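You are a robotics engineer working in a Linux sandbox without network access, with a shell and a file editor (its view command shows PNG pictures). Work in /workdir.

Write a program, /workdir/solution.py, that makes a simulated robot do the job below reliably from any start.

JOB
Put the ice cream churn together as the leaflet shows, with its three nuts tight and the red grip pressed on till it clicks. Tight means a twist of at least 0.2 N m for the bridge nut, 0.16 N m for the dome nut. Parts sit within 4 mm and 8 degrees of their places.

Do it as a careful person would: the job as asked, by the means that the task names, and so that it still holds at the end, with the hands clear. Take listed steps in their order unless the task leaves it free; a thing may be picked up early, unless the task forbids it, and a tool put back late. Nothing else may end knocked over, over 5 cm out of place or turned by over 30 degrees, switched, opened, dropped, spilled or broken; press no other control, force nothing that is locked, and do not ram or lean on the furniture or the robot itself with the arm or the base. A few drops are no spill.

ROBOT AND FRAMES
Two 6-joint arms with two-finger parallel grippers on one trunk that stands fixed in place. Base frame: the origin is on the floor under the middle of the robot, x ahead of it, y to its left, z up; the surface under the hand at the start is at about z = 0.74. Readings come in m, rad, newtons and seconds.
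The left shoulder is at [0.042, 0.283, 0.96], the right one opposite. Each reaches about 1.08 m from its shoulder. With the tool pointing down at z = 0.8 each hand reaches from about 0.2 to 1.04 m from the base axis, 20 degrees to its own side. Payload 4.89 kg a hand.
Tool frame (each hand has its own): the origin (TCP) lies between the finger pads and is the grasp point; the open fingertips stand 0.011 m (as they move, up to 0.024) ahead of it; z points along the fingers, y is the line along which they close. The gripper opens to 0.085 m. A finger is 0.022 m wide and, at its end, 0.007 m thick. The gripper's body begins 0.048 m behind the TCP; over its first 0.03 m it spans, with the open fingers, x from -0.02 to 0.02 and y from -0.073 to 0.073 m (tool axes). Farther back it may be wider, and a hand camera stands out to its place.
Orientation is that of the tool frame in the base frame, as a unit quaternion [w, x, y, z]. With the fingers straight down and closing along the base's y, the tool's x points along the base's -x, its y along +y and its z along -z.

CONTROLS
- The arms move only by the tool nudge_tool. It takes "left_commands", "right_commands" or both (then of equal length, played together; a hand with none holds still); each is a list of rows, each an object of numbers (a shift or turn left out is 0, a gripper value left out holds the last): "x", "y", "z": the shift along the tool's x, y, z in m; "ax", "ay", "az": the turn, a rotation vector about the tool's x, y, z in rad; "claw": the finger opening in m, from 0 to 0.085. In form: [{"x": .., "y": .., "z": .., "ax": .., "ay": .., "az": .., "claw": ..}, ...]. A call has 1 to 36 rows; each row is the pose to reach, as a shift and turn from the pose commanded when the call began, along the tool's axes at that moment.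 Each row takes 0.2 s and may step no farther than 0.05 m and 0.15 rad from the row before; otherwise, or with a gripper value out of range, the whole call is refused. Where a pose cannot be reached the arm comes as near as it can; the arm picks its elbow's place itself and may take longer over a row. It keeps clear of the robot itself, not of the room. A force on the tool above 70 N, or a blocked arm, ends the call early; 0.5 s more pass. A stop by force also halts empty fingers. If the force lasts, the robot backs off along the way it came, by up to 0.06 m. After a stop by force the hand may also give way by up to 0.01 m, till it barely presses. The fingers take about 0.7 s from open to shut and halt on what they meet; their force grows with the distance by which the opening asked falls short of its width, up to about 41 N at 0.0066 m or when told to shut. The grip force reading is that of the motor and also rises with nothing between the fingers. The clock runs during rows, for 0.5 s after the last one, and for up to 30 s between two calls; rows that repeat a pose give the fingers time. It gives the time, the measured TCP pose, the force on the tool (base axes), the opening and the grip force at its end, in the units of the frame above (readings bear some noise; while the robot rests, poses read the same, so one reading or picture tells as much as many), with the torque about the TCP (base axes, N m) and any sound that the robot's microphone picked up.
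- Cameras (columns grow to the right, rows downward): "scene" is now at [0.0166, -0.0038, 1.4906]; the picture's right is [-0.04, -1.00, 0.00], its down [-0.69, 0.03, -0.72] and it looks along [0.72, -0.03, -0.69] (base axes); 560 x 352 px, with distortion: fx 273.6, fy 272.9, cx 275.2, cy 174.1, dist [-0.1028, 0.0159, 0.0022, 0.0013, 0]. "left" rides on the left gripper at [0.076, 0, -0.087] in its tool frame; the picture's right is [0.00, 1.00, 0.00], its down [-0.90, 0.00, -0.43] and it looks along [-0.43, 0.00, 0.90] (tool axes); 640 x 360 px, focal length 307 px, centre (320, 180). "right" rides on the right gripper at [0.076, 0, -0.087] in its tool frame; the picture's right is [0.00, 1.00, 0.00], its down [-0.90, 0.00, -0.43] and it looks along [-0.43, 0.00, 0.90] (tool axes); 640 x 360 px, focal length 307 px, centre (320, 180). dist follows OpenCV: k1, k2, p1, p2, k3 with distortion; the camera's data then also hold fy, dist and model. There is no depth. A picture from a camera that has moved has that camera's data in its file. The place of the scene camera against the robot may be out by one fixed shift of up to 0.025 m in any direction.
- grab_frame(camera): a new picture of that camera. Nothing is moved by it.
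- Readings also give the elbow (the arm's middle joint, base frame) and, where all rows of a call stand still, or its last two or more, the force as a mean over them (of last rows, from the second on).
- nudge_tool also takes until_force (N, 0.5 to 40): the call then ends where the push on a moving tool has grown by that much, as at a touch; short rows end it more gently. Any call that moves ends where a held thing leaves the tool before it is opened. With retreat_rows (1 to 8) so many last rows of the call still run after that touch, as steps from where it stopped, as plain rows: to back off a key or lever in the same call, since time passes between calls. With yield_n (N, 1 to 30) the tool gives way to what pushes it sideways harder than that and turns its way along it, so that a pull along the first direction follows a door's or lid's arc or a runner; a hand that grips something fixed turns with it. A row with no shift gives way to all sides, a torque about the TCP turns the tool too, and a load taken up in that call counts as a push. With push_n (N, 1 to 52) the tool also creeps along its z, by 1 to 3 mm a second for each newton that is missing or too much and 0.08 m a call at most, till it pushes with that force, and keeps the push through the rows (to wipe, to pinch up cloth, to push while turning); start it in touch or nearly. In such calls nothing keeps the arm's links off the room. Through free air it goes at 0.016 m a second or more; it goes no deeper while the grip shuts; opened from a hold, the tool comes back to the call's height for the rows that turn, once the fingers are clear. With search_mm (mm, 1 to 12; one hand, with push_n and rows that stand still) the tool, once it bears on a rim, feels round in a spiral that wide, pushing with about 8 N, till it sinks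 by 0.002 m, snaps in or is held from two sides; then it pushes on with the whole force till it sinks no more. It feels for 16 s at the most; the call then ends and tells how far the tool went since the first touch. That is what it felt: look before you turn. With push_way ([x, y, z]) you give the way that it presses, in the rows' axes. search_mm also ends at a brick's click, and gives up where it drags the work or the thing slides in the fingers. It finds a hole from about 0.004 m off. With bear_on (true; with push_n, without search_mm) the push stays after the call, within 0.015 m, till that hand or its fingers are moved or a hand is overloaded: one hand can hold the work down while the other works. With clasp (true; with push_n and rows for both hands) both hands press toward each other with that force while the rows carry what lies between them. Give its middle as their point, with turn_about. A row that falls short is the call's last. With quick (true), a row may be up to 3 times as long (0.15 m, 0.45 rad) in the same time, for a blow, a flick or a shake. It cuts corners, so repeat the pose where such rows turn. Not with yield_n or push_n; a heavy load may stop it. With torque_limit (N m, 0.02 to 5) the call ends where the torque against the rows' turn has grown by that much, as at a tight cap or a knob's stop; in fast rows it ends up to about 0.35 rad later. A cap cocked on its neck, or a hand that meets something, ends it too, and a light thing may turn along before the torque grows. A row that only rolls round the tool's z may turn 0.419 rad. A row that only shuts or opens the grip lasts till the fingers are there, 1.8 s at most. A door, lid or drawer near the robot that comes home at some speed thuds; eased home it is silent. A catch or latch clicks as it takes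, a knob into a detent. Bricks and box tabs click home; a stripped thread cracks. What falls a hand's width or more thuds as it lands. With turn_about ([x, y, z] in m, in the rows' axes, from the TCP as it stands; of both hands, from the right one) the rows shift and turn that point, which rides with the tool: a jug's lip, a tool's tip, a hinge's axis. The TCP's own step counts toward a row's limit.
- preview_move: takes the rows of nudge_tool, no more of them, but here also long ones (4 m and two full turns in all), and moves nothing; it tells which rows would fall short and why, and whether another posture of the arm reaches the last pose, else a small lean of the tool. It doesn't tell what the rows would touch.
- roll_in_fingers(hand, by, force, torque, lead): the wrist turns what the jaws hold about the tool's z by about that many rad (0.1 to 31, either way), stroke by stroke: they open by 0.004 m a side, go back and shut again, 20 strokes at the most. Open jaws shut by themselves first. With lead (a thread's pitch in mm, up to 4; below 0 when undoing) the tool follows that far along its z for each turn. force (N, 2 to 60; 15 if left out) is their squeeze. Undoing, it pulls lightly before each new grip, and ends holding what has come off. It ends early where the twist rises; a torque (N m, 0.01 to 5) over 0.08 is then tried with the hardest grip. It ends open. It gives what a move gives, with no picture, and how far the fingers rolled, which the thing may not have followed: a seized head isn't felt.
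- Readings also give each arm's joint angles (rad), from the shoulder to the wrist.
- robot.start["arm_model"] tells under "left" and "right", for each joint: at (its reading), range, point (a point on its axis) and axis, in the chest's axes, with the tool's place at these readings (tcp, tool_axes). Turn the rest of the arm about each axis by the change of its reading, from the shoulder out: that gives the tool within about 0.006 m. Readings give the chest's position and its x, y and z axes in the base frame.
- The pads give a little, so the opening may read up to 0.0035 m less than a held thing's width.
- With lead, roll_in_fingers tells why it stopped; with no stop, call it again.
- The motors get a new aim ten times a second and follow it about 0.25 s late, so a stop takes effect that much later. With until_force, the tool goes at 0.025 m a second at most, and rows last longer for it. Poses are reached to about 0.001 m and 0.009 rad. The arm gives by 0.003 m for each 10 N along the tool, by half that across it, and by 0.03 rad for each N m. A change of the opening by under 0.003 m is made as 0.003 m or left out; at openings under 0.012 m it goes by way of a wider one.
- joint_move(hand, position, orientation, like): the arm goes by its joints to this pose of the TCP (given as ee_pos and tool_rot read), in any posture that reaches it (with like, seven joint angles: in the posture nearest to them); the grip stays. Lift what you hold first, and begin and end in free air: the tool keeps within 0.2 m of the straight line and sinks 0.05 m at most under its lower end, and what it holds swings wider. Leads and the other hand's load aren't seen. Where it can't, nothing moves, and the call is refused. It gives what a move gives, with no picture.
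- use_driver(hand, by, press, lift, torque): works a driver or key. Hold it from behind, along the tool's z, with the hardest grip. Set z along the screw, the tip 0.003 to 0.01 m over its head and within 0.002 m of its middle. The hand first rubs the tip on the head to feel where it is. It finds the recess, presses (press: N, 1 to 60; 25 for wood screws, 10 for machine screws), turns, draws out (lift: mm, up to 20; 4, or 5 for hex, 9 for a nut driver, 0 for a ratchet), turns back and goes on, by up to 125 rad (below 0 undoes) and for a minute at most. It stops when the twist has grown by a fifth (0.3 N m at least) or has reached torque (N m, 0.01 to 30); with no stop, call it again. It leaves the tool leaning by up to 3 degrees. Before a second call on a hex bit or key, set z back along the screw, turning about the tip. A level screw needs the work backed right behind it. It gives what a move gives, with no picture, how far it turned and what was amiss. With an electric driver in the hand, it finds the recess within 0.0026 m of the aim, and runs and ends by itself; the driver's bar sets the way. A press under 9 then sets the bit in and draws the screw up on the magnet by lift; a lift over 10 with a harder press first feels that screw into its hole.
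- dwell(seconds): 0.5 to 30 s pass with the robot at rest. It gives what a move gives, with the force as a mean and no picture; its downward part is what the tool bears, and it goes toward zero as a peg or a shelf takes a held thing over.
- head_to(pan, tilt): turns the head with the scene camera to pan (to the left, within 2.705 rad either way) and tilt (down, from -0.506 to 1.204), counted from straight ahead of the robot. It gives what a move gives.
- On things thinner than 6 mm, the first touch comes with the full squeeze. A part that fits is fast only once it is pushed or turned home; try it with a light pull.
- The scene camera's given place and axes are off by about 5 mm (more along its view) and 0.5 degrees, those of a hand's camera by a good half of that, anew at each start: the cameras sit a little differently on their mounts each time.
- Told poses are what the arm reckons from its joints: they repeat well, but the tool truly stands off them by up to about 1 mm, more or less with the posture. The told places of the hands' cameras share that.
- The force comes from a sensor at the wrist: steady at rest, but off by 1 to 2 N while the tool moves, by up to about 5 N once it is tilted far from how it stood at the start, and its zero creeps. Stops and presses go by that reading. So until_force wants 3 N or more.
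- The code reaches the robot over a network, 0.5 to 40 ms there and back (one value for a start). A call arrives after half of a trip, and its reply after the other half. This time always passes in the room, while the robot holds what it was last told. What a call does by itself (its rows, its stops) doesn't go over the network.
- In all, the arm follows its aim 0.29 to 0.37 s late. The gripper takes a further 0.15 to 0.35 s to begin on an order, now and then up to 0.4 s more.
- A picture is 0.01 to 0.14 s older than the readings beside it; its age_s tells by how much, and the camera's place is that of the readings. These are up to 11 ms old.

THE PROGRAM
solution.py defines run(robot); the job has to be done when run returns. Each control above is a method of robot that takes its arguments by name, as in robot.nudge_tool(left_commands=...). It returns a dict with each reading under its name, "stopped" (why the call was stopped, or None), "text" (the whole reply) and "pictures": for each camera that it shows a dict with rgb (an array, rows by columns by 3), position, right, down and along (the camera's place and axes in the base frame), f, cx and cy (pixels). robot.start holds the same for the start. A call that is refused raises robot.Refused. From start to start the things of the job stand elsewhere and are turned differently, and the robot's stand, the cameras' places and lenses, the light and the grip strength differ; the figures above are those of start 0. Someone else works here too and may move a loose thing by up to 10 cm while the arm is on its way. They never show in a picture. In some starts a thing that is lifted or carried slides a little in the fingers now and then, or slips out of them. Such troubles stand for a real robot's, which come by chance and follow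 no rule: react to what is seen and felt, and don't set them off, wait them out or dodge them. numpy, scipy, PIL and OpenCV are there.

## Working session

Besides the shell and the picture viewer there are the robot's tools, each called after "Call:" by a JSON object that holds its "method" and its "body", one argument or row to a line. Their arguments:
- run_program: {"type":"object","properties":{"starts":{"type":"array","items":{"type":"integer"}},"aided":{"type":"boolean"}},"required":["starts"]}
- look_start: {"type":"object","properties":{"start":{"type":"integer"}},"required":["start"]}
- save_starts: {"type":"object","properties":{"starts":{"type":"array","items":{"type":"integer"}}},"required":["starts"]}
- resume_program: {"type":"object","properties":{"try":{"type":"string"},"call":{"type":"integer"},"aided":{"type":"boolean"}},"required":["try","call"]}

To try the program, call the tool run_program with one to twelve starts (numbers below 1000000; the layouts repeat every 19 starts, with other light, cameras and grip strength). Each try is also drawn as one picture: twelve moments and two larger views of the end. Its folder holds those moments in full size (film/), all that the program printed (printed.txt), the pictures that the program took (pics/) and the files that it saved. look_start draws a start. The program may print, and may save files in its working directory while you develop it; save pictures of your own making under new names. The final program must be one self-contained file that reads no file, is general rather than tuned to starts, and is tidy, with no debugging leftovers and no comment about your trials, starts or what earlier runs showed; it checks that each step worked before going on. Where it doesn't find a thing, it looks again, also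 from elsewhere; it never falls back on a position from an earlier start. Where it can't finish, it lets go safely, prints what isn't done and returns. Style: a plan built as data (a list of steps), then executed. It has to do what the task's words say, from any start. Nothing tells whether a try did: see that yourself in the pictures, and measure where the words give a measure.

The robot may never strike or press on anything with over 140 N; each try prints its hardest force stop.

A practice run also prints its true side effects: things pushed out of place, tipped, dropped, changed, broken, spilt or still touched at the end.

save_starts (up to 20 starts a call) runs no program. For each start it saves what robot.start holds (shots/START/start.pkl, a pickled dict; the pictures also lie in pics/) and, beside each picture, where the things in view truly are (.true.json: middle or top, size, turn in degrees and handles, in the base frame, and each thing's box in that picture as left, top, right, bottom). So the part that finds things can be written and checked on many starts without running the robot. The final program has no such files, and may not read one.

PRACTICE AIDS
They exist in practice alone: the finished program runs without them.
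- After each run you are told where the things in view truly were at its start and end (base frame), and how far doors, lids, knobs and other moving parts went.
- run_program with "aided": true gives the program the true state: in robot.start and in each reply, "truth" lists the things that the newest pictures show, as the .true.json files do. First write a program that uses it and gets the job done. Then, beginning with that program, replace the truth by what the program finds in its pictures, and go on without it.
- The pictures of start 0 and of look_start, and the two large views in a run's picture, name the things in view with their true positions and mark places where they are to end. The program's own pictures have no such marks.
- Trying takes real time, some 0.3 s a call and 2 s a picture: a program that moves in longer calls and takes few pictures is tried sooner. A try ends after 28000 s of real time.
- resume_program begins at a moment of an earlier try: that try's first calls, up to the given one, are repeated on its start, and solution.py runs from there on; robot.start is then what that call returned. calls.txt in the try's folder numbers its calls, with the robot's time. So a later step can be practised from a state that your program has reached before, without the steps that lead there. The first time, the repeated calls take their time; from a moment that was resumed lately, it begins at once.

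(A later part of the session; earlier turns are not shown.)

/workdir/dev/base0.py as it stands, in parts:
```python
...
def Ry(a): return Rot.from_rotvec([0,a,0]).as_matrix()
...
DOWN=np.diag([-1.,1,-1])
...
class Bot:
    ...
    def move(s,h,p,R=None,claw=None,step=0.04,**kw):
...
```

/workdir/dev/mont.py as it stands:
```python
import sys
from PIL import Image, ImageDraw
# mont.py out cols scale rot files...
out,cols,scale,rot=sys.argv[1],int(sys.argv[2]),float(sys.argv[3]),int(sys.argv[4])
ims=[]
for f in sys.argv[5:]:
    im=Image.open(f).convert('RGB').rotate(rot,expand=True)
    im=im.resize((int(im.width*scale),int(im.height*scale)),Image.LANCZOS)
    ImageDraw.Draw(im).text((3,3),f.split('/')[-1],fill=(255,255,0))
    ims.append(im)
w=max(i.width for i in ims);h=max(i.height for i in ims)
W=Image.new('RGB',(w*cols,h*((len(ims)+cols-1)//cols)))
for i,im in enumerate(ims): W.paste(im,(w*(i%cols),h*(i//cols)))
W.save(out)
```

View /workdir/v/a.png

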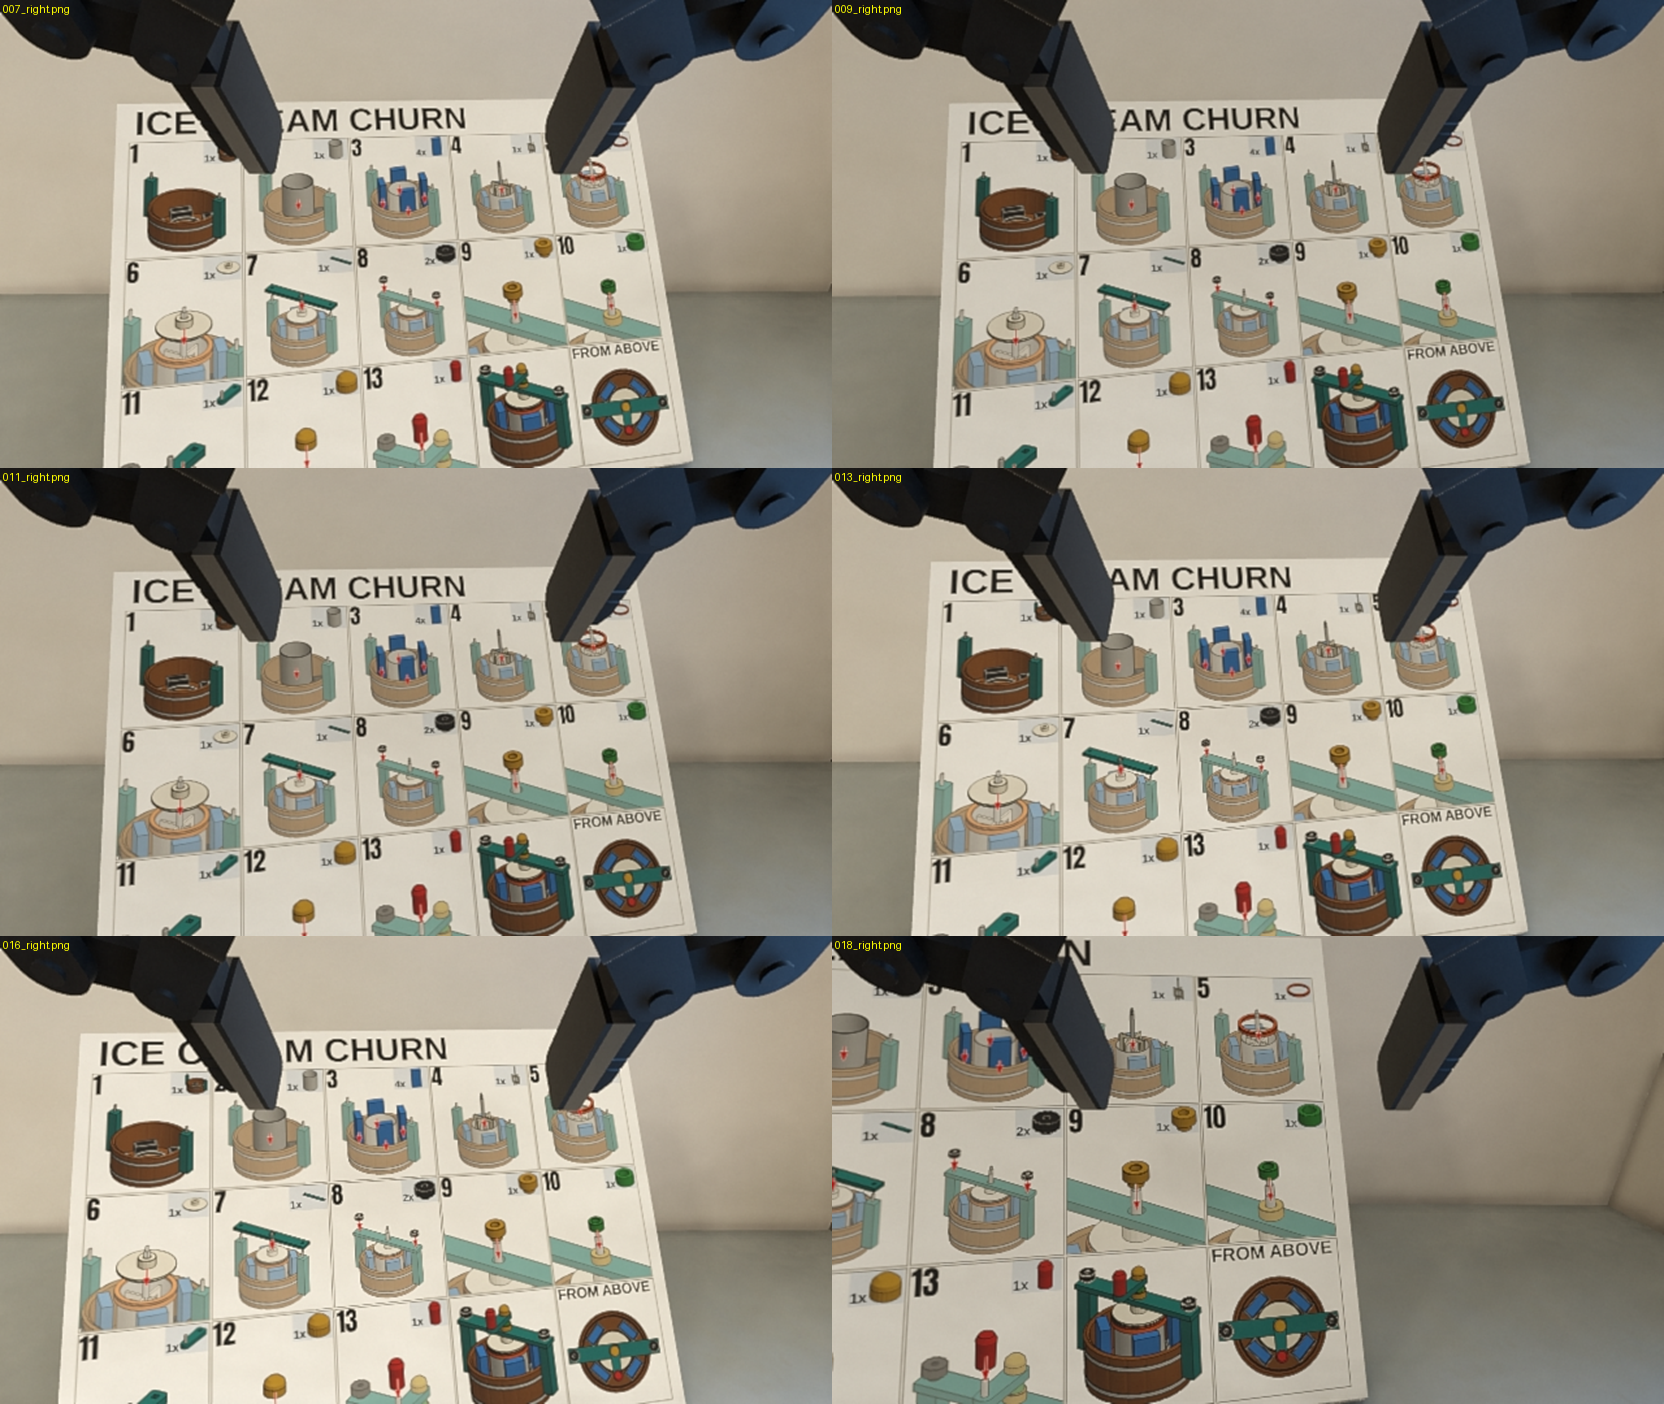

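View /workdir/runs/002_start10/film.png

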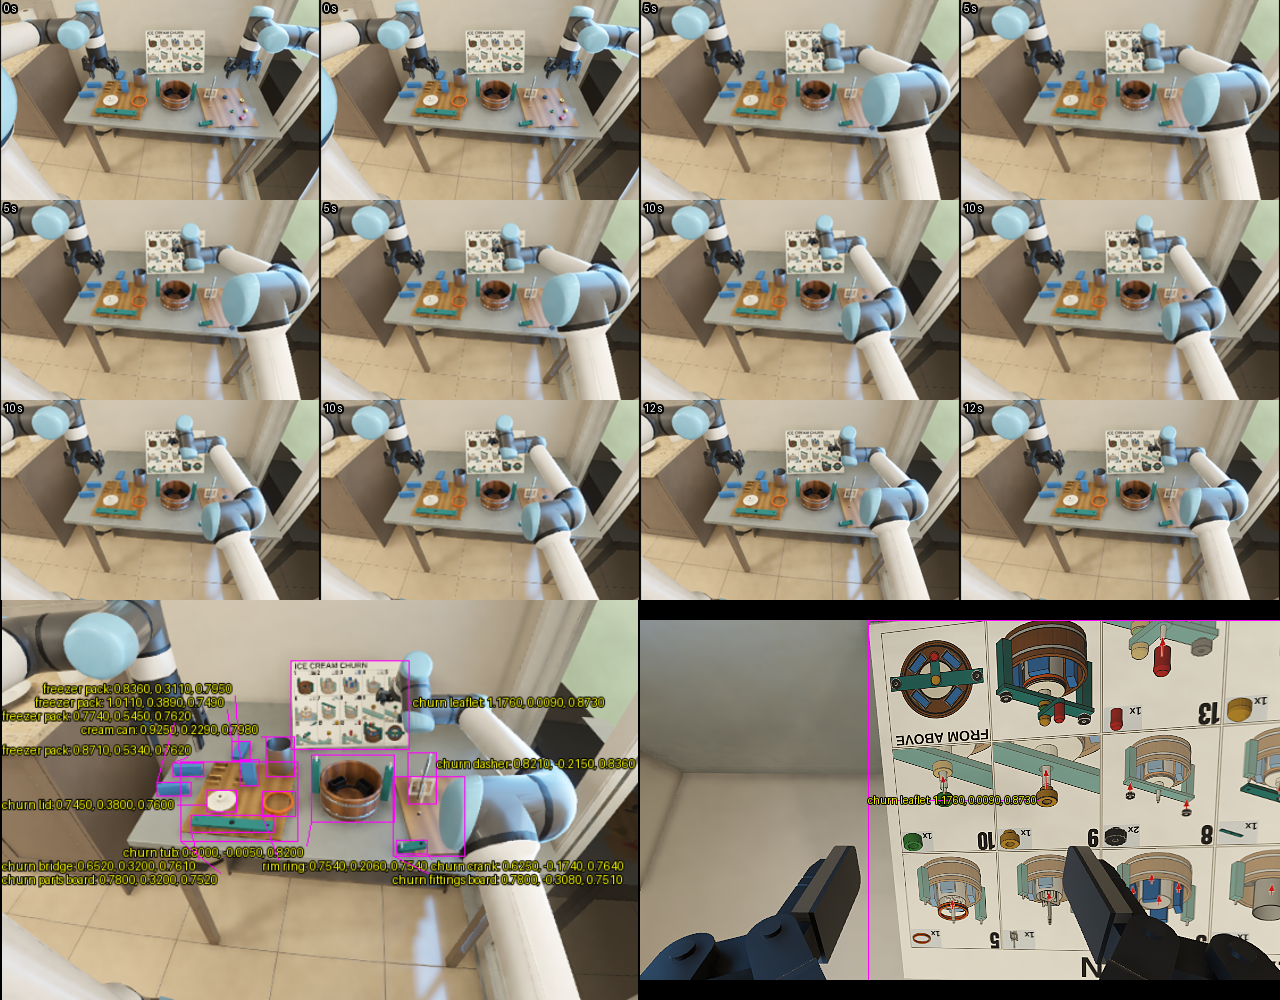

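```bash
cd /workdir; P=runs/002_start10/pics; cat $P/018_right.json $P/016_right.json; python3 -c "
from PIL import Image
im=Image.open('$P/018_right.png').rotate(180)
im.crop((0,100,420,360)).resize((1680,1040),Image.LANCZOS).save('v/a.png')"
```

```text
{"position": [0.9446, -0.1401, 0.9527], "right": [-0.0046, 1.0, -0.0039], "down": [0.3649, 0.0053, 0.9311], "along": [0.9311, 0.0029, -0.3649], "f": 307.4, "cx": 320.0, "cy": 180.0, "age_s": 0.048}{"position": [0.9025, -0.0145, 1.0111], "right": [-0.0041, 1.0, 0.0074], "down": [0.3551, -0.0055, 0.9348], "along": [0.9348, 0.0065, -0.3551], "f": 307.4, "cx": 320.0, "cy": 180.0, "age_s": 0.02}
```

View /workdir/v/a.png

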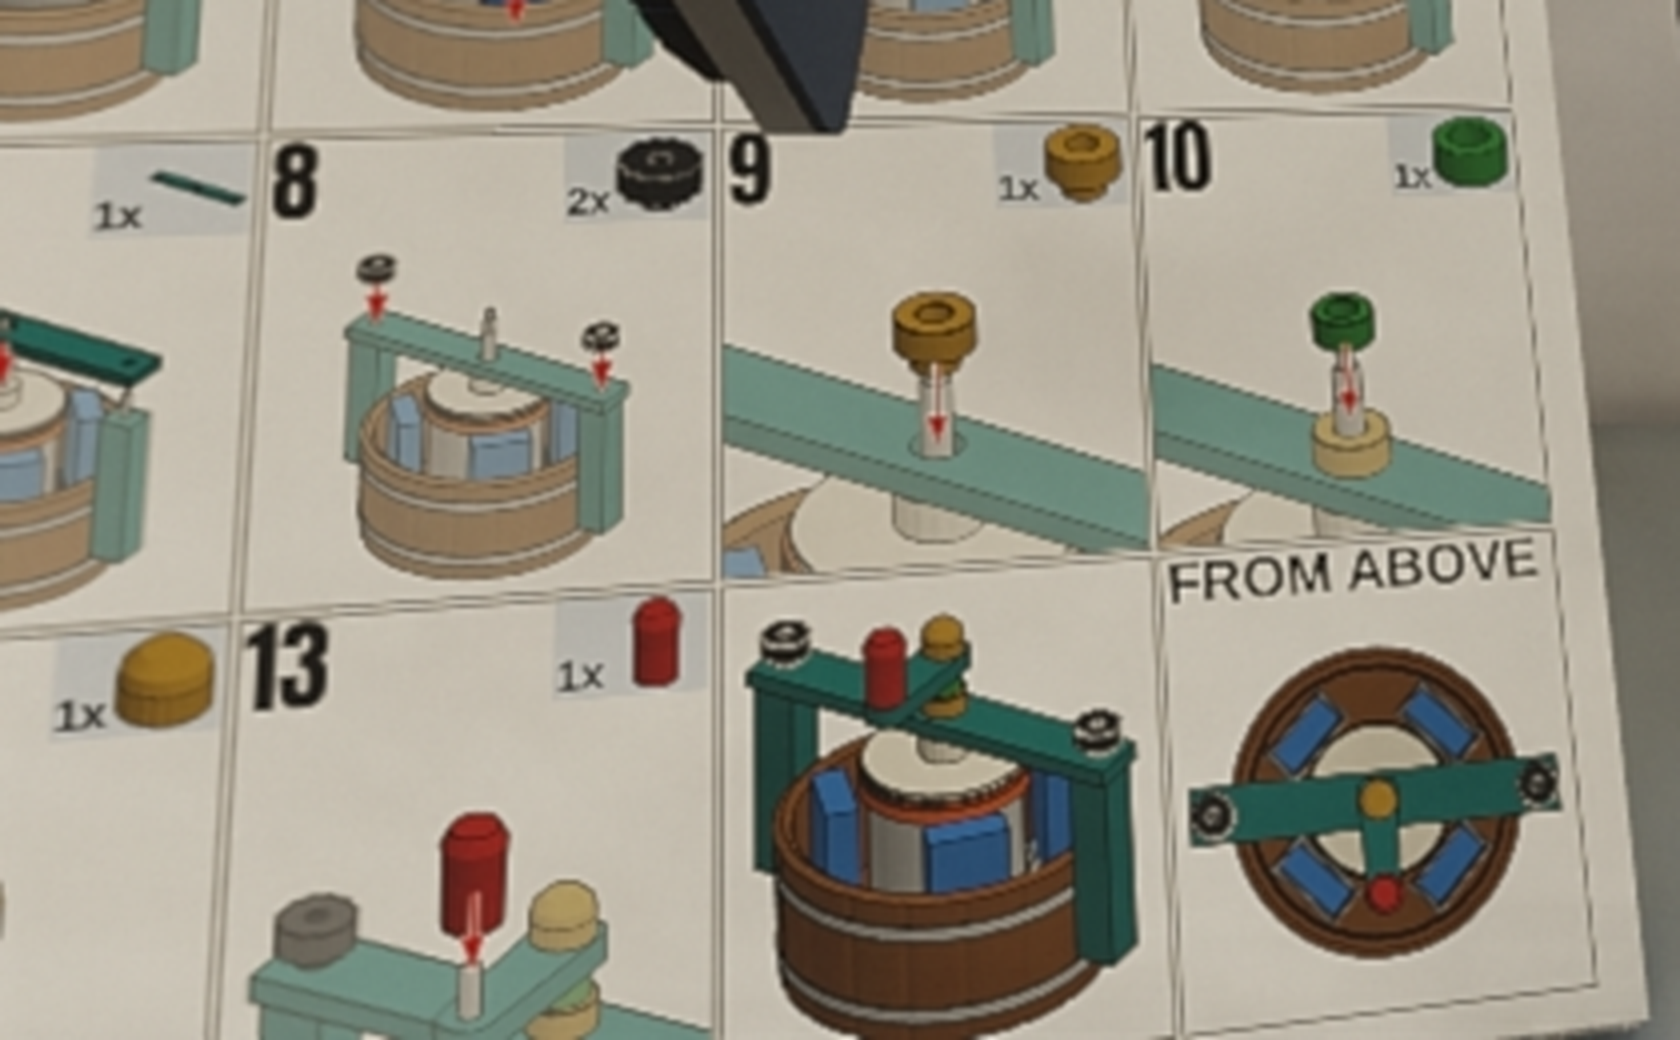

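```bash
cd /workdir; cat dev/base0.py > solution.py; cat >> solution.py <<'EOF'
import json
def run(robot):
    b=Bot(robot)
    V=Ry(0.444)@DOWN  # camera straight down
    seen={}
    def look(h,t,d,R):
        r=b.look(h,t,d,R)
        for x in r['truth']['things'] if isinstance(r['truth'],dict) else r['truth']:
            seen[x['name']]=x
    look('right',[0.8,-0.005,0.8],0.27,V)
    look('right',[0.8,-0.005,0.8],0.27,Ry(-0.1)@DOWN)
    b.move('right',[0.7,-0.35,1.05],DOWN)
    look('right',[0.82,-0.215,0.85],0.25,Ry(-0.5)@DOWN)
    b.move('right',[0.7,-0.37,1.05],DOWN)
    look('right',[0.79,-0.38,0.75],0.17,DOWN)
    look('right',[0.70,-0.39,0.75],0.17,DOWN)
    look('right',[0.70,-0.39,0.75],0.17,Ry(-0.5)@DOWN)
    look('right',[0.625,-0.3,0.75],0.17,Ry(-0.5)@DOWN)
    look('right',[0.625,-0.174,0.75],0.17,Ry(-0.5)@DOWN)
    look('right',[0.625,-0.174,0.75],0.18,V)
    look('left',[0.70,0.3,0.75],0.25,V)
    look('left',[0.73,0.3,0.75],0.22,Ry(-0.5)@DOWN)
    b.move('left',[0.75,0.3,1.0],DOWN)
    look('left',[0.9,0.26,0.8],0.22,DOWN)
    look('left',[0.92,0.23,0.8],0.24,V)
    for k,v in seen.items(): print(v)
EOF
```

```text
(no output)
```

Call:
{"method": "run_program", "body": {
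  "starts": [10],
  "aided": true
}}

```text
start 10: the program ran to its end; ended at 29 s after 29 calls; force stops 0; side effects: none; picture: runs/003_start10/film.png
truly, at the start (base frame, m): churn tub middle [0.8, -0.005, 0.82], turned -93.0 degrees; cream can middle [0.925, 0.229, 0.798], turned -52.0 degrees; freezer pack middle [0.871, 0.534, 0.762], turned -82.0 degrees; freezer pack middle [0.774, 0.545, 0.762], turned 103.0 degrees; freezer pack middle [1.011, 0.389, 0.749], turned 87.0 degrees; freezer pack middle [0.836, 0.311, 0.795], turned 94.0 degrees; churn dasher middle [0.821, -0.215, 0.836], turned 93.0 degrees; rim ring middle [0.754, 0.206, 0.754], turned 153.0 degrees; churn lid middle [0.745, 0.38, 0.76], turned -90.0 degrees; churn bridge middle [0.652, 0.32, 0.761], turned -90.0 degrees; brass bush middle [0.815, -0.412, 0.758], turned -122.0 degrees; short spacer middle [0.728, -0.337, 0.754], turned 49.0 degrees; churn crank middle [0.625, -0.174, 0.764], turned 102.0 degrees; bridge nut middle [0.838, -0.314, 0.757], turned 101.0 degrees; bridge nut middle [0.611, -0.314, 0.751], turned -142.0 degrees; dome nut middle [0.737, -0.417, 0.758], turned -118.0 degrees
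truly, at the end (base frame, m): churn tub middle [0.8, -0.005, 0.82], turned -93.0 degrees; cream can middle [0.925, 0.229, 0.798], turned -52.0 degrees; freezer pack middle [0.871, 0.534, 0.762], turned -82.0 degrees; freezer pack middle [1.011, 0.389, 0.749], turned 87.0 degrees; freezer pack middle [0.836, 0.311, 0.795], turned 94.0 degrees; rim ring middle [0.754, 0.206, 0.754], turned 153.0 degrees; churn lid middle [0.745, 0.38, 0.76], turned -90.0 degrees; churn bridge middle [0.652, 0.32, 0.761], turned -90.0 degrees; brass bush middle [0.815, -0.412, 0.758], turned -122.0 degrees; short spacer middle [0.728, -0.337, 0.754], turned 49.0 degrees; churn crank middle [0.676, -0.131, 0.758], turned 77.0 degrees; bridge nut middle [0.838, -0.314, 0.757], turned 101.0 degrees; bridge nut middle [0.611, -0.314, 0.751], turned -142.0 degrees; dome nut middle [0.737, -0.417, 0.758], turned -118.0 degrees; crank grip middle [0.684, -0.387, 0.759], turned 44.0 degrees; churn fittings board middle [0.78, -0.308, 0.751], turned -83.0 degrees
{'name': 'churn tub', 'centre': [0.8, -0.005, 0.82], 'size': [0.23, 0.184, 0.161], 'yaw': -93.0, 'tilt': 0, 'foot_top_z': [0.74, 0.901]}
{'name': 'cream can', 'centre': [0.925, 0.229, 0.798], 'size': [0.084, 0.084, 0.1], 'yaw': -52.0, 'tilt': 0, 'foot_top_z': [0.748, 0.848]}
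{'name': 'freezer pack', 'centre': [0.836, 0.311, 0.795], 'size': [0.044, 0.018, 0.095], 'yaw': 94.0, 'tilt': 0, 'foot_top_z': [0.748, 0.843]}
{'name': 'churn dasher', 'centre': [0.821, -0.215, 0.836], 'size': [0.072, 0.072, 0.177], 'yaw': 93.0, 'tilt': 0, 'foot_top_z': [0.748, 0.925]}
{'name': 'rim ring', 'centre': [0.754, 0.206, 0.754], 'size': [0.094, 0.092, 0.013], 'yaw': 153.0, 'tilt': 0, 'foot_top_z': [0.748, 0.761]}
{'name': 'churn lid', 'centre': [0.745, 0.38, 0.76], 'size': [0.09, 0.09, 0.025], 'yaw': -90.0, 'tilt': 0, 'foot_top_z': [0.748, 0.773]}
{'name': 'churn bridge', 'centre': [0.652, 0.32, 0.761], 'size': [0.234, 0.034, 0.01], 'yaw': -90.0, 'tilt': 0, 'foot_top_z': [0.756, 0.766]}
{'name': 'brass bush', 'centre': [0.815, -0.412, 0.758], 'size': [0.026, 0.025, 0.02], 'yaw': -122.0, 'tilt': 0, 'foot_top_z': [0.748, 0.768]}
{'name': 'short spacer', 'centre': [0.728, -0.337, 0.754], 'size': [0.021, 0.021, 0.012], 'yaw': 49.0, 'tilt': 0, 'foot_top_z': [0.748, 0.759]}
{'name': 'churn crank', 'centre': [0.675, -0.131, 0.758], 'size': [0.078, 0.025, 0.033], 'yaw': 76.0, 'tilt': 4, 'foot_top_z': [0.74, 0.775]}
{'name': 'bridge nut', 'centre': [0.611, -0.314, 0.751], 'size': [0.028, 0.028, 0.018], 'yaw': -142.0, 'tilt': 46, 'foot_top_z': [0.732, 0.771]}
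{'name': 'dome nut', 'centre': [0.737, -0.417, 0.758], 'size': [0.024, 0.024, 0.02], 'yaw': -118.0, 'tilt': 0, 'foot_top_z': [0.748, 0.767]}
```

```bash
cd /workdir; P=runs/003_start10/pics; ls $P/*.png; F=($(ls $P/*.png | grep -v 000_)); python3 dev/mont.py v/a.png 2 1.3 180 ${F[@]:0:6};  python3 dev/mont.py v/b.png 2 1.3 180 ${F[@]:6:8}
```

```text
runs/003_start10/pics/000_left.png
runs/003_start10/pics/000_right.png
runs/003_start10/pics/000_scene.png
runs/003_start10/pics/002_right.png
runs/003_start10/pics/004_right.png
runs/003_start10/pics/008_right.png
runs/003_start10/pics/012_right.png
runs/003_start10/pics/014_right.png
runs/003_start10/pics/016_right.png
runs/003_start10/pics/018_right.png
runs/003_start10/pics/021_right.png
runs/003_start10/pics/023_right.png
runs/003_start10/pics/025_left.png
runs/003_start10/pics/028_left.png
runs/003_start10/pics/031_left.png
runs/003_start10/pics/033_left.png
```

View /workdir/v/a.png

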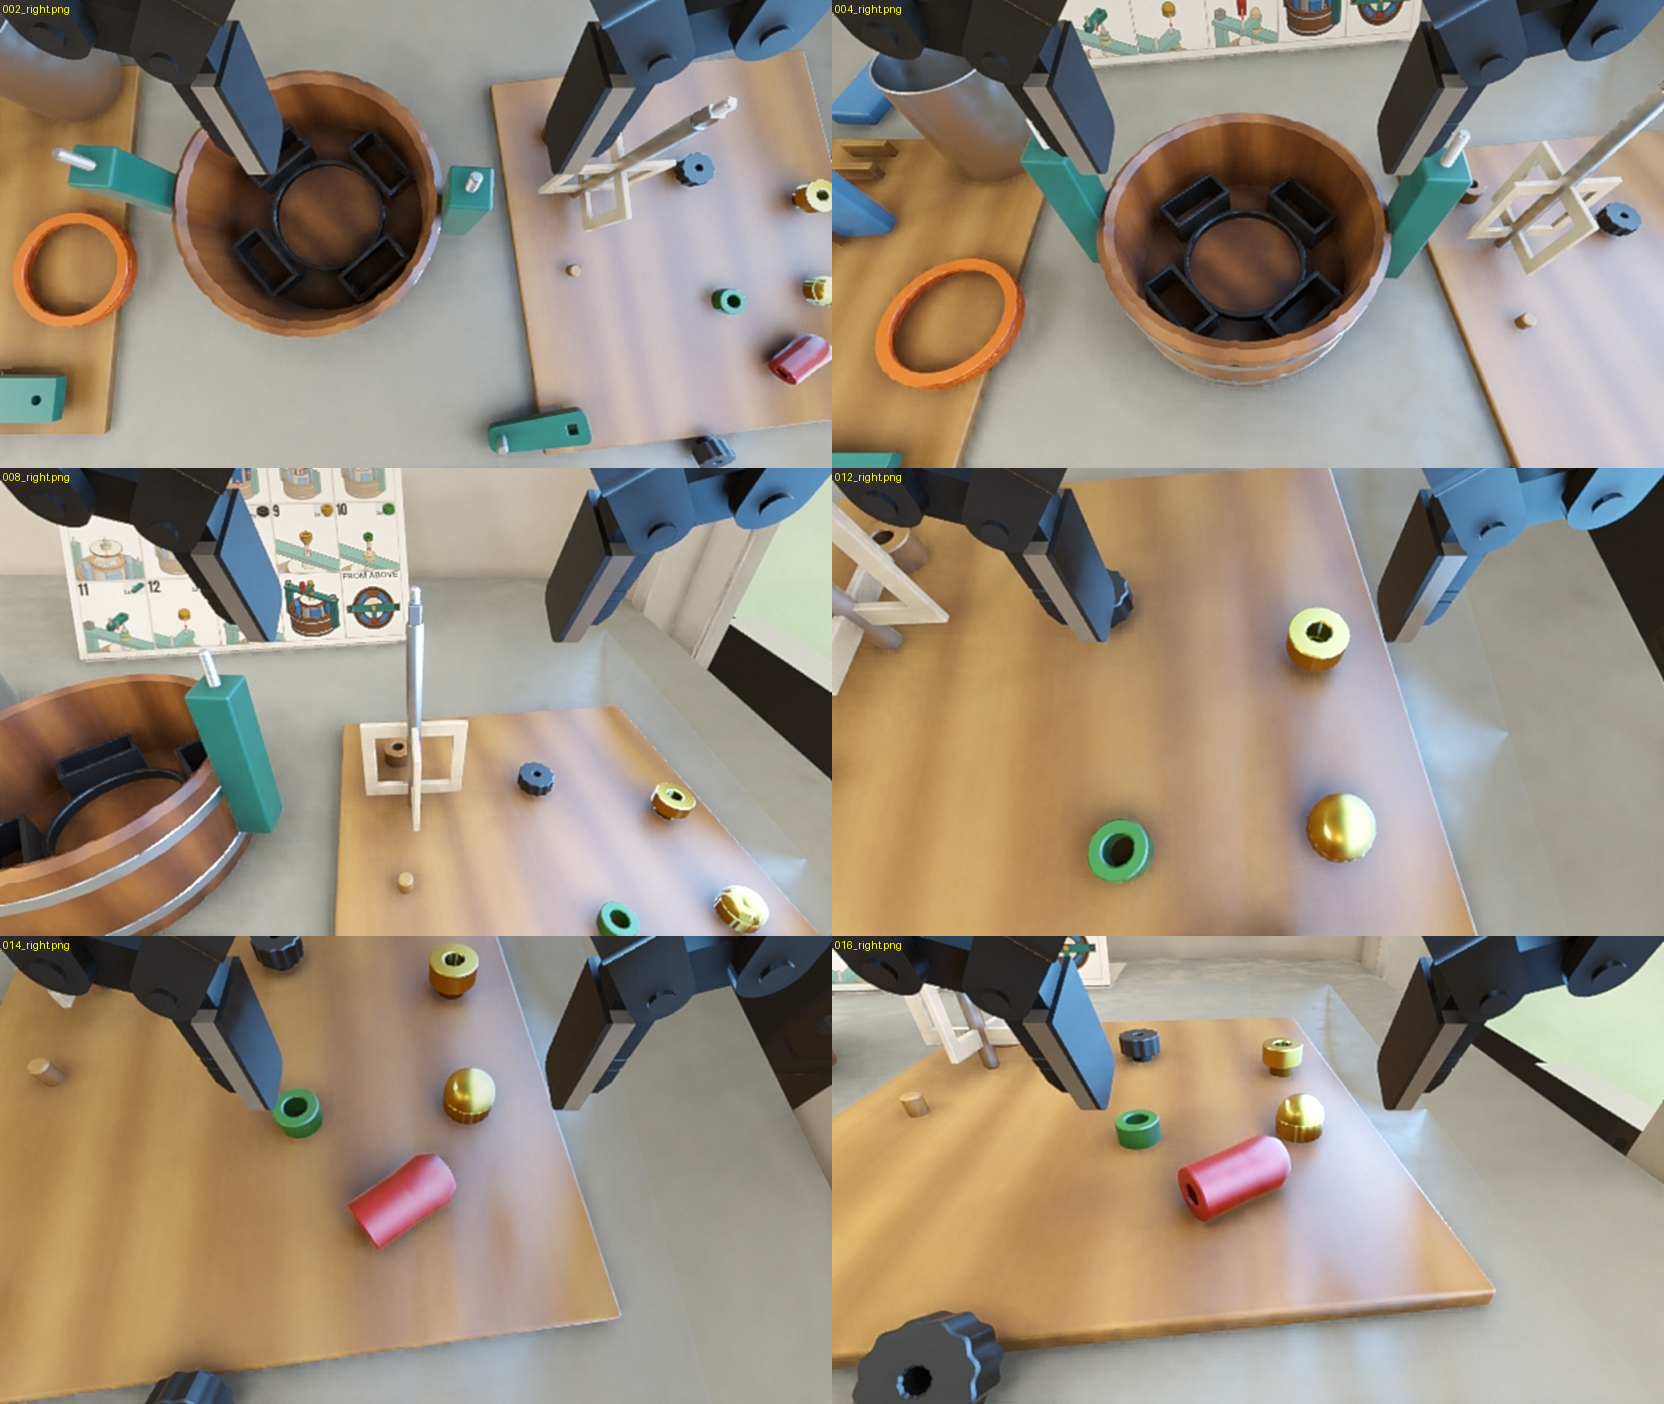

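View /workdir/v/b.png

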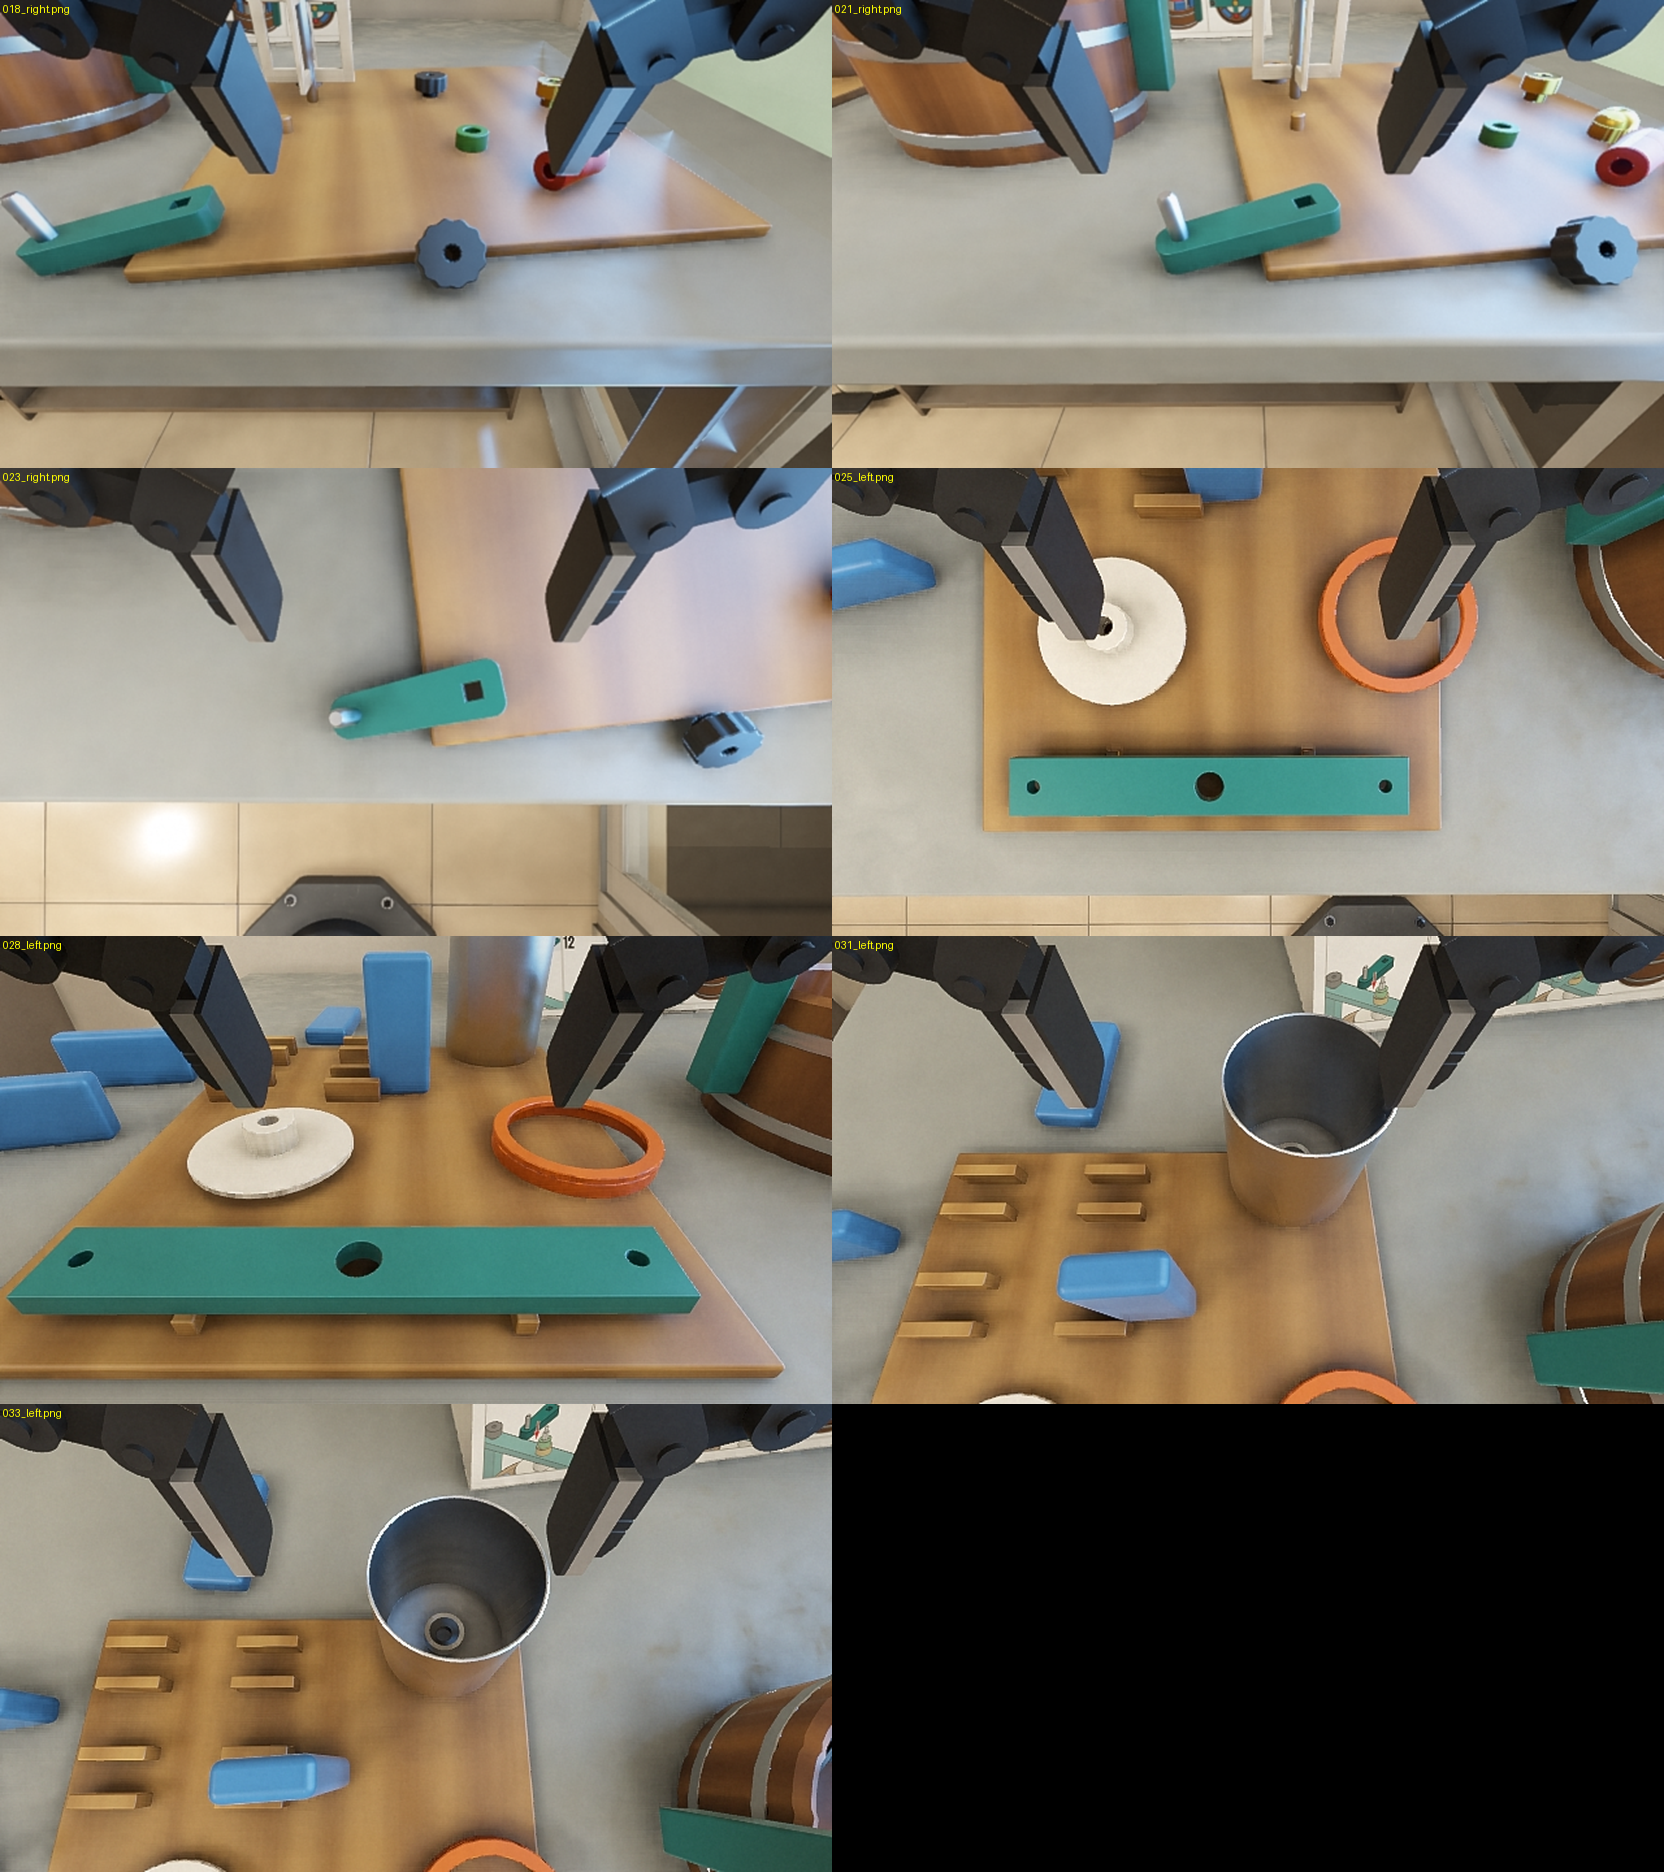

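```bash
mkdir -p /workdir/src; cd /workdir; cat > src/10_geometry.py <<'EOF'
# ----------------------------------------------------------------------------- poses

X, Y, Z = np.eye(3)


def unit(v):
    v = np.asarray(v, float)
    return v / np.maximum(np.linalg.norm(v, axis=-1, keepdims=True), 1e-12)


def pose(p=(0, 0, 0), R=None):
    T = np.eye(4)
    T[:3, 3] = p
    if R is not None:
        T[:3, :3] = R
    return T


def shift(x=0.0, y=0.0, z=0.0):
    return pose((x, y, z))


def turn(axis, angle=1.0):
    return pose(R=Rotation.from_rotvec(np.asarray(axis, float) * angle).as_matrix())


def frame(p, z, x):
    """The pose at p whose z axis is z and whose x axis comes nearest to x."""
    z = unit(z)
    y = unit(np.cross(z, x))
    return pose(p, np.column_stack([np.cross(y, z), y, z]))


def inverse(T):
    return pose(-T[:3, :3].T @ T[:3, 3], T[:3, :3].T)


def carry(T, points):
    return np.asarray(points) @ T[:3, :3].T + T[:3, 3]


def moved(T, by):
    return pose(T[:3, 3] + by, T[:3, :3])


def rotvec(T):
    return Rotation.from_matrix(T[:3, :3]).as_rotvec()


def blend(A, B, share):
    R = A[:3, :3] @ turn(rotvec(inverse(A) @ B), share)[:3, :3]
    return pose(A[:3, 3] + share * (B[:3, 3] - A[:3, 3]), R)


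def apart(A, B):
    """Distance and angle between two poses."""
    return np.linalg.norm(A[:3, 3] - B[:3, 3]), np.linalg.norm(rotvec(inverse(A) @ B))


def angle_between(a, b):
    return float(np.arccos(np.clip(np.dot(unit(a), unit(b)), -1, 1)))


def lean(T):
    return angle_between(T[:3, 2], Z)


def heading(T):
    return float(np.arctan2(T[1, 0], T[0, 0]))


def wrap(angle, period=2 * np.pi):
    return (angle + period / 2) % period - period / 2


def level(angle):
    return np.array([np.cos(angle), np.sin(angle), 0.0])


EOF
cat > dev/kin.py <<'EOF'
SIDE = {"left": 1, "right": -1}
UPPER_ARM, FOREARM, WRIST_SIDE, WRIST_OUT, HAND_LENGTH = 0.425, 0.392, 0.127, 0.1, 0.242
JOINT_LOW = np.array([-2.9, -1.6, 0.25, -1.1, 0.22, -3.0])
JOINT_HIGH = np.array([2.9, 1.9, 2.75, 4.7, 2.9, 3.0])


def shoulder(side):
    return np.array([0.06, 0.42 * SIDE[side], 0.96])


def joints_for(side, tools):
    """Joint angles (elbow up) for tool poses; NaN where a pose is out of reach."""
    s, tools = SIDE[side], np.asarray(tools)
    x, z = tools[..., :3, 0], tools[..., :3, 2]
    c = tools[..., :3, 3] - HAND_LENGTH * z - shoulder(side)
    with np.errstate(invalid="ignore"):
        pan = np.arctan2(c[..., 1], c[..., 0]) + s * np.arcsin(WRIST_SIDE / np.hypot(c[..., 0], c[..., 1]))
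        out = np.stack([np.cos(pan), np.sin(pan), 0 * pan], -1)
        across = np.cross(Z, out)
        link = unit(np.cross(z, across))
        w = c - WRIST_OUT * link
        r, h = (w * out).sum(-1), w[..., 2]
        elbow = np.arccos((r * r + h * h - UPPER_ARM ** 2 - FOREARM ** 2) / (2 * UPPER_ARM * FOREARM))
        lift = np.arctan2(r, h) - np.arctan2(FOREARM * np.sin(elbow), UPPER_ARM + FOREARM * np.cos(elbow))
        pitch = lift + elbow - np.arctan2(-link[..., 2], (link * out).sum(-1))
        yaw = np.arccos(np.clip(-s * (z * across).sum(-1), -1, 1))
        roll = -s * np.arctan2((np.cross(x, link) * z).sum(-1), -(x * link).sum(-1))
        q = np.stack([-s * pan, lift, elbow, wrap(pitch - 1.8) + 1.8, yaw, roll], -1)
        within = ((q >= JOINT_LOW) & (q <= JOINT_HIGH)).all(-1)
    return np.where(within[..., None], q, np.nan)


def arm_chain(side, q):
    """Shoulder, elbow and wrist points of an arm, its inward direction and its tool pose."""
    s, out = SIDE[side], level(-SIDE[side] * q[0])
    inward = -s * np.cross(Z, out)
    elbow = shoulder(side) + UPPER_ARM * (np.sin(q[1]) * out + np.cos(q[1]) * Z)
    wrist1 = elbow + FOREARM * (np.sin(q[1] + q[2]) * out + np.cos(q[1] + q[2]) * Z)
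    wrist2 = wrist1 + WRIST_SIDE * inward
    pitch = q[1] + q[2] - q[3]
    link = np.cos(pitch) * out - np.sin(pitch) * Z
    wrist3 = wrist2 + WRIST_OUT * link
    z = np.cos(q[4]) * inward - np.sin(q[4]) * (np.cos(pitch) * Z + np.sin(pitch) * out)
    tool = frame(wrist3 + HAND_LENGTH * z, z, -link) @ turn(Z, -s * q[5])
    return [shoulder(side), elbow, wrist1, wrist2, wrist3], inward, tool
EOF
cat > dev/head.py <<'EOF'
import cv2
import numpy as np
from scipy.spatial.transform import Rotation
EOF
cat dev/head.py src/10_geometry.py dev/kin.py > /tmp/k.py; cat >> /tmp/k.py <<'EOF'
import pickle,json
def q2T(p,q): return pose(p,Rotation.from_quat([q[1],q[2],q[3],q[0]]).as_matrix())
T=q2T([0.7, -0.1, 1.1205],[0.363, 0.001, 0.932, -0.002]); q=joints_for('right',T); print(q,[0.358, 0.274, 0.0, 1.651, 2.635, 1.815, 0.269]); print(apart(arm_chain('right',q)[2],T))
MOUNTS=[]
for i in range(19):
    d=pickle.load(open(f'shots/{i}/start.pkl','rb'))
    for h in SIDE:
        T=q2T(d[h+'_ee_pos'],d[h+'_tool_rot']); q=joints_for(h,T)
        m=d['arm_model'][h]
        if i<2: print(q.round(3),d[h+'_joint angles'],apart(arm_chain(h,q)[2],T))
        p=d['pictures'][h]; C=pose(p['position'],np.column_stack([p['right'],p['down'],p['along']]))
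        Tm=pose(d[h+'_ee_pos'],np.array(m['tool_axes']).T)
        MOUNTS.append(inverse(Tm)@C)
    print(i,[d['pictures'][h]['f'] for h in ('left','right','scene')],d['pictures']['left']['rgb'].shape,d['pictures']['scene']['rgb'].shape,[k for k in d['pictures']['left']] if i==0 else '')
print(np.mean(MOUNTS,0).round(5),np.std(MOUNTS,0).round(5))
for z in (0.76,0.85,0.95,1.0):
    print(z,[max(x for x in np.arange(.5,1.1,.005) if np.isfinite(joints_for('right',frame((x,y,z),-Z,-X))).all()).round(3) for y in (0.1,0,-0.1,-0.2,-0.4)])
EOF
python3 /tmp/k.py
```

```text
[0.37018599 0.27682075 1.64558541 2.62914742 1.82228873 0.27914364] [0.358, 0.274, 0.0, 1.651, 2.635, 1.815, 0.269]
(np.float64(2.2247786310271853e-16), np.float64(4.463372872125561e-16))
[0.145 0.009 1.875 1.884 1.571 0.145] [0.129, 0.003, 0.0, 1.88, 1.883, 1.571, 0.129] (np.float64(1.1443916996305594e-16), np.float64(2.303328157969852e-16))
[-0.049  0.289  1.407  1.696  1.571 -0.049] [-0.061, 0.284, 0.0, 1.412, 1.698, 1.571, -0.059] (np.float64(1.1102230246251565e-16), np.float64(2.3041560237453686e-16))
0 [307.4, 307.4, 273.6] (360, 640, 3) (352, 560, 3) ['position', 'right', 'down', 'along', 'f', 'cx', 'cy', 'age_s', 'rgb']
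[0.207 0.062 1.786 1.848 1.571 0.207] [0.194, 0.058, 0.0, 1.789, 1.848, 1.571, 0.194] (np.float64(1.1102230246251565e-16), np.float64(2.303432084795514e-16))
[1.000e-03 3.250e-01 1.531e+00 1.855e+00 1.567e+00 3.000e-03] [-0.01, 0.321, 0.0, 1.536, 1.855, 1.567, -0.007] (np.float64(2.2887833992611187e-16), np.float64(4.7035528715176986e-17))
1 [307.4, 307.4, 321.2] (360, 640, 3) (352, 560, 3) 
2 [307.4, 307.4, 312.5] (360, 640, 3) (352, 560, 3) 
3 [307.4, 307.4, 252.5] (360, 640, 3) (352, 560, 3) 
4 [307.4, 307.4, 274.3] (360, 640, 3) (352, 560, 3) 
5 [307.4, 307.4, 312.8] (360, 640, 3) (352, 560, 3) 
6 [307.4, 307.4, 329.0] (360, 640, 3) (352, 560, 3) 
7 [307.4, 307.4, 262.9] (360, 640, 3) (352, 560, 3) 
8 [307.4, 307.4, 293.2] (360, 640, 3) (352, 560, 3) 
9 [307.4, 307.4, 287.3] (360, 640, 3) (352, 560, 3) 
10 [307.4, 307.4, 309.1] (360, 640, 3) (352, 560, 3) 
11 [307.4, 307.4, 310.2] (360, 640, 3) (352, 560, 3) 
12 [307.4, 307.4, 312.3] (360, 640, 3) (352, 560, 3) 
13 [307.4, 307.4, 279.1] (360, 640, 3) (352, 560, 3) 
14 [307.4, 307.4, 298.7] (360, 640, 3) (352, 560, 3) 
15 [307.4, 307.4, 320.7] (360, 640, 3) (352, 560, 3) 
16 [307.4, 307.4, 285.7] (360, 640, 3) (352, 560, 3) 
17 [307.4, 307.4, 328.8] (360, 640, 3) (352, 560, 3) 
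18 [307.4, 307.4, 275.8] (360, 640, 3) (352, 560, 3) 
[[-2.4000e-04 -9.0266e-01 -4.3036e-01  7.6410e-02]
 [ 1.0000e+00 -1.3000e-04 -3.1000e-04  8.0000e-05]
 [ 2.3000e-04 -4.3036e-01  9.0266e-01 -8.6210e-02]
 [ 0.0000e+00  0.0000e+00  0.0000e+00  1.0000e+00]] [[0.00083 0.00039 0.00086 0.0003 ]
 [0.      0.00078 0.00079 0.00037]
 [0.00074 0.00085 0.0004  0.00026]
 [0.      0.      0.      0.     ]]
0.76 [np.float64(0.815), np.float64(0.875), np.float64(0.92), np.float64(0.95), np.float64(0.975)]
0.85 [np.float64(0.805), np.float64(0.865), np.float64(0.91), np.float64(0.94), np.float64(0.965)]
0.95 [np.float64(0.775), np.float64(0.835), np.float64(0.885), np.float64(0.915), np.float64(0.945)]
1.0 [np.float64(0.755), np.float64(0.82), np.float64(0.865), np.float64(0.9), np.float64(0.925)]
```

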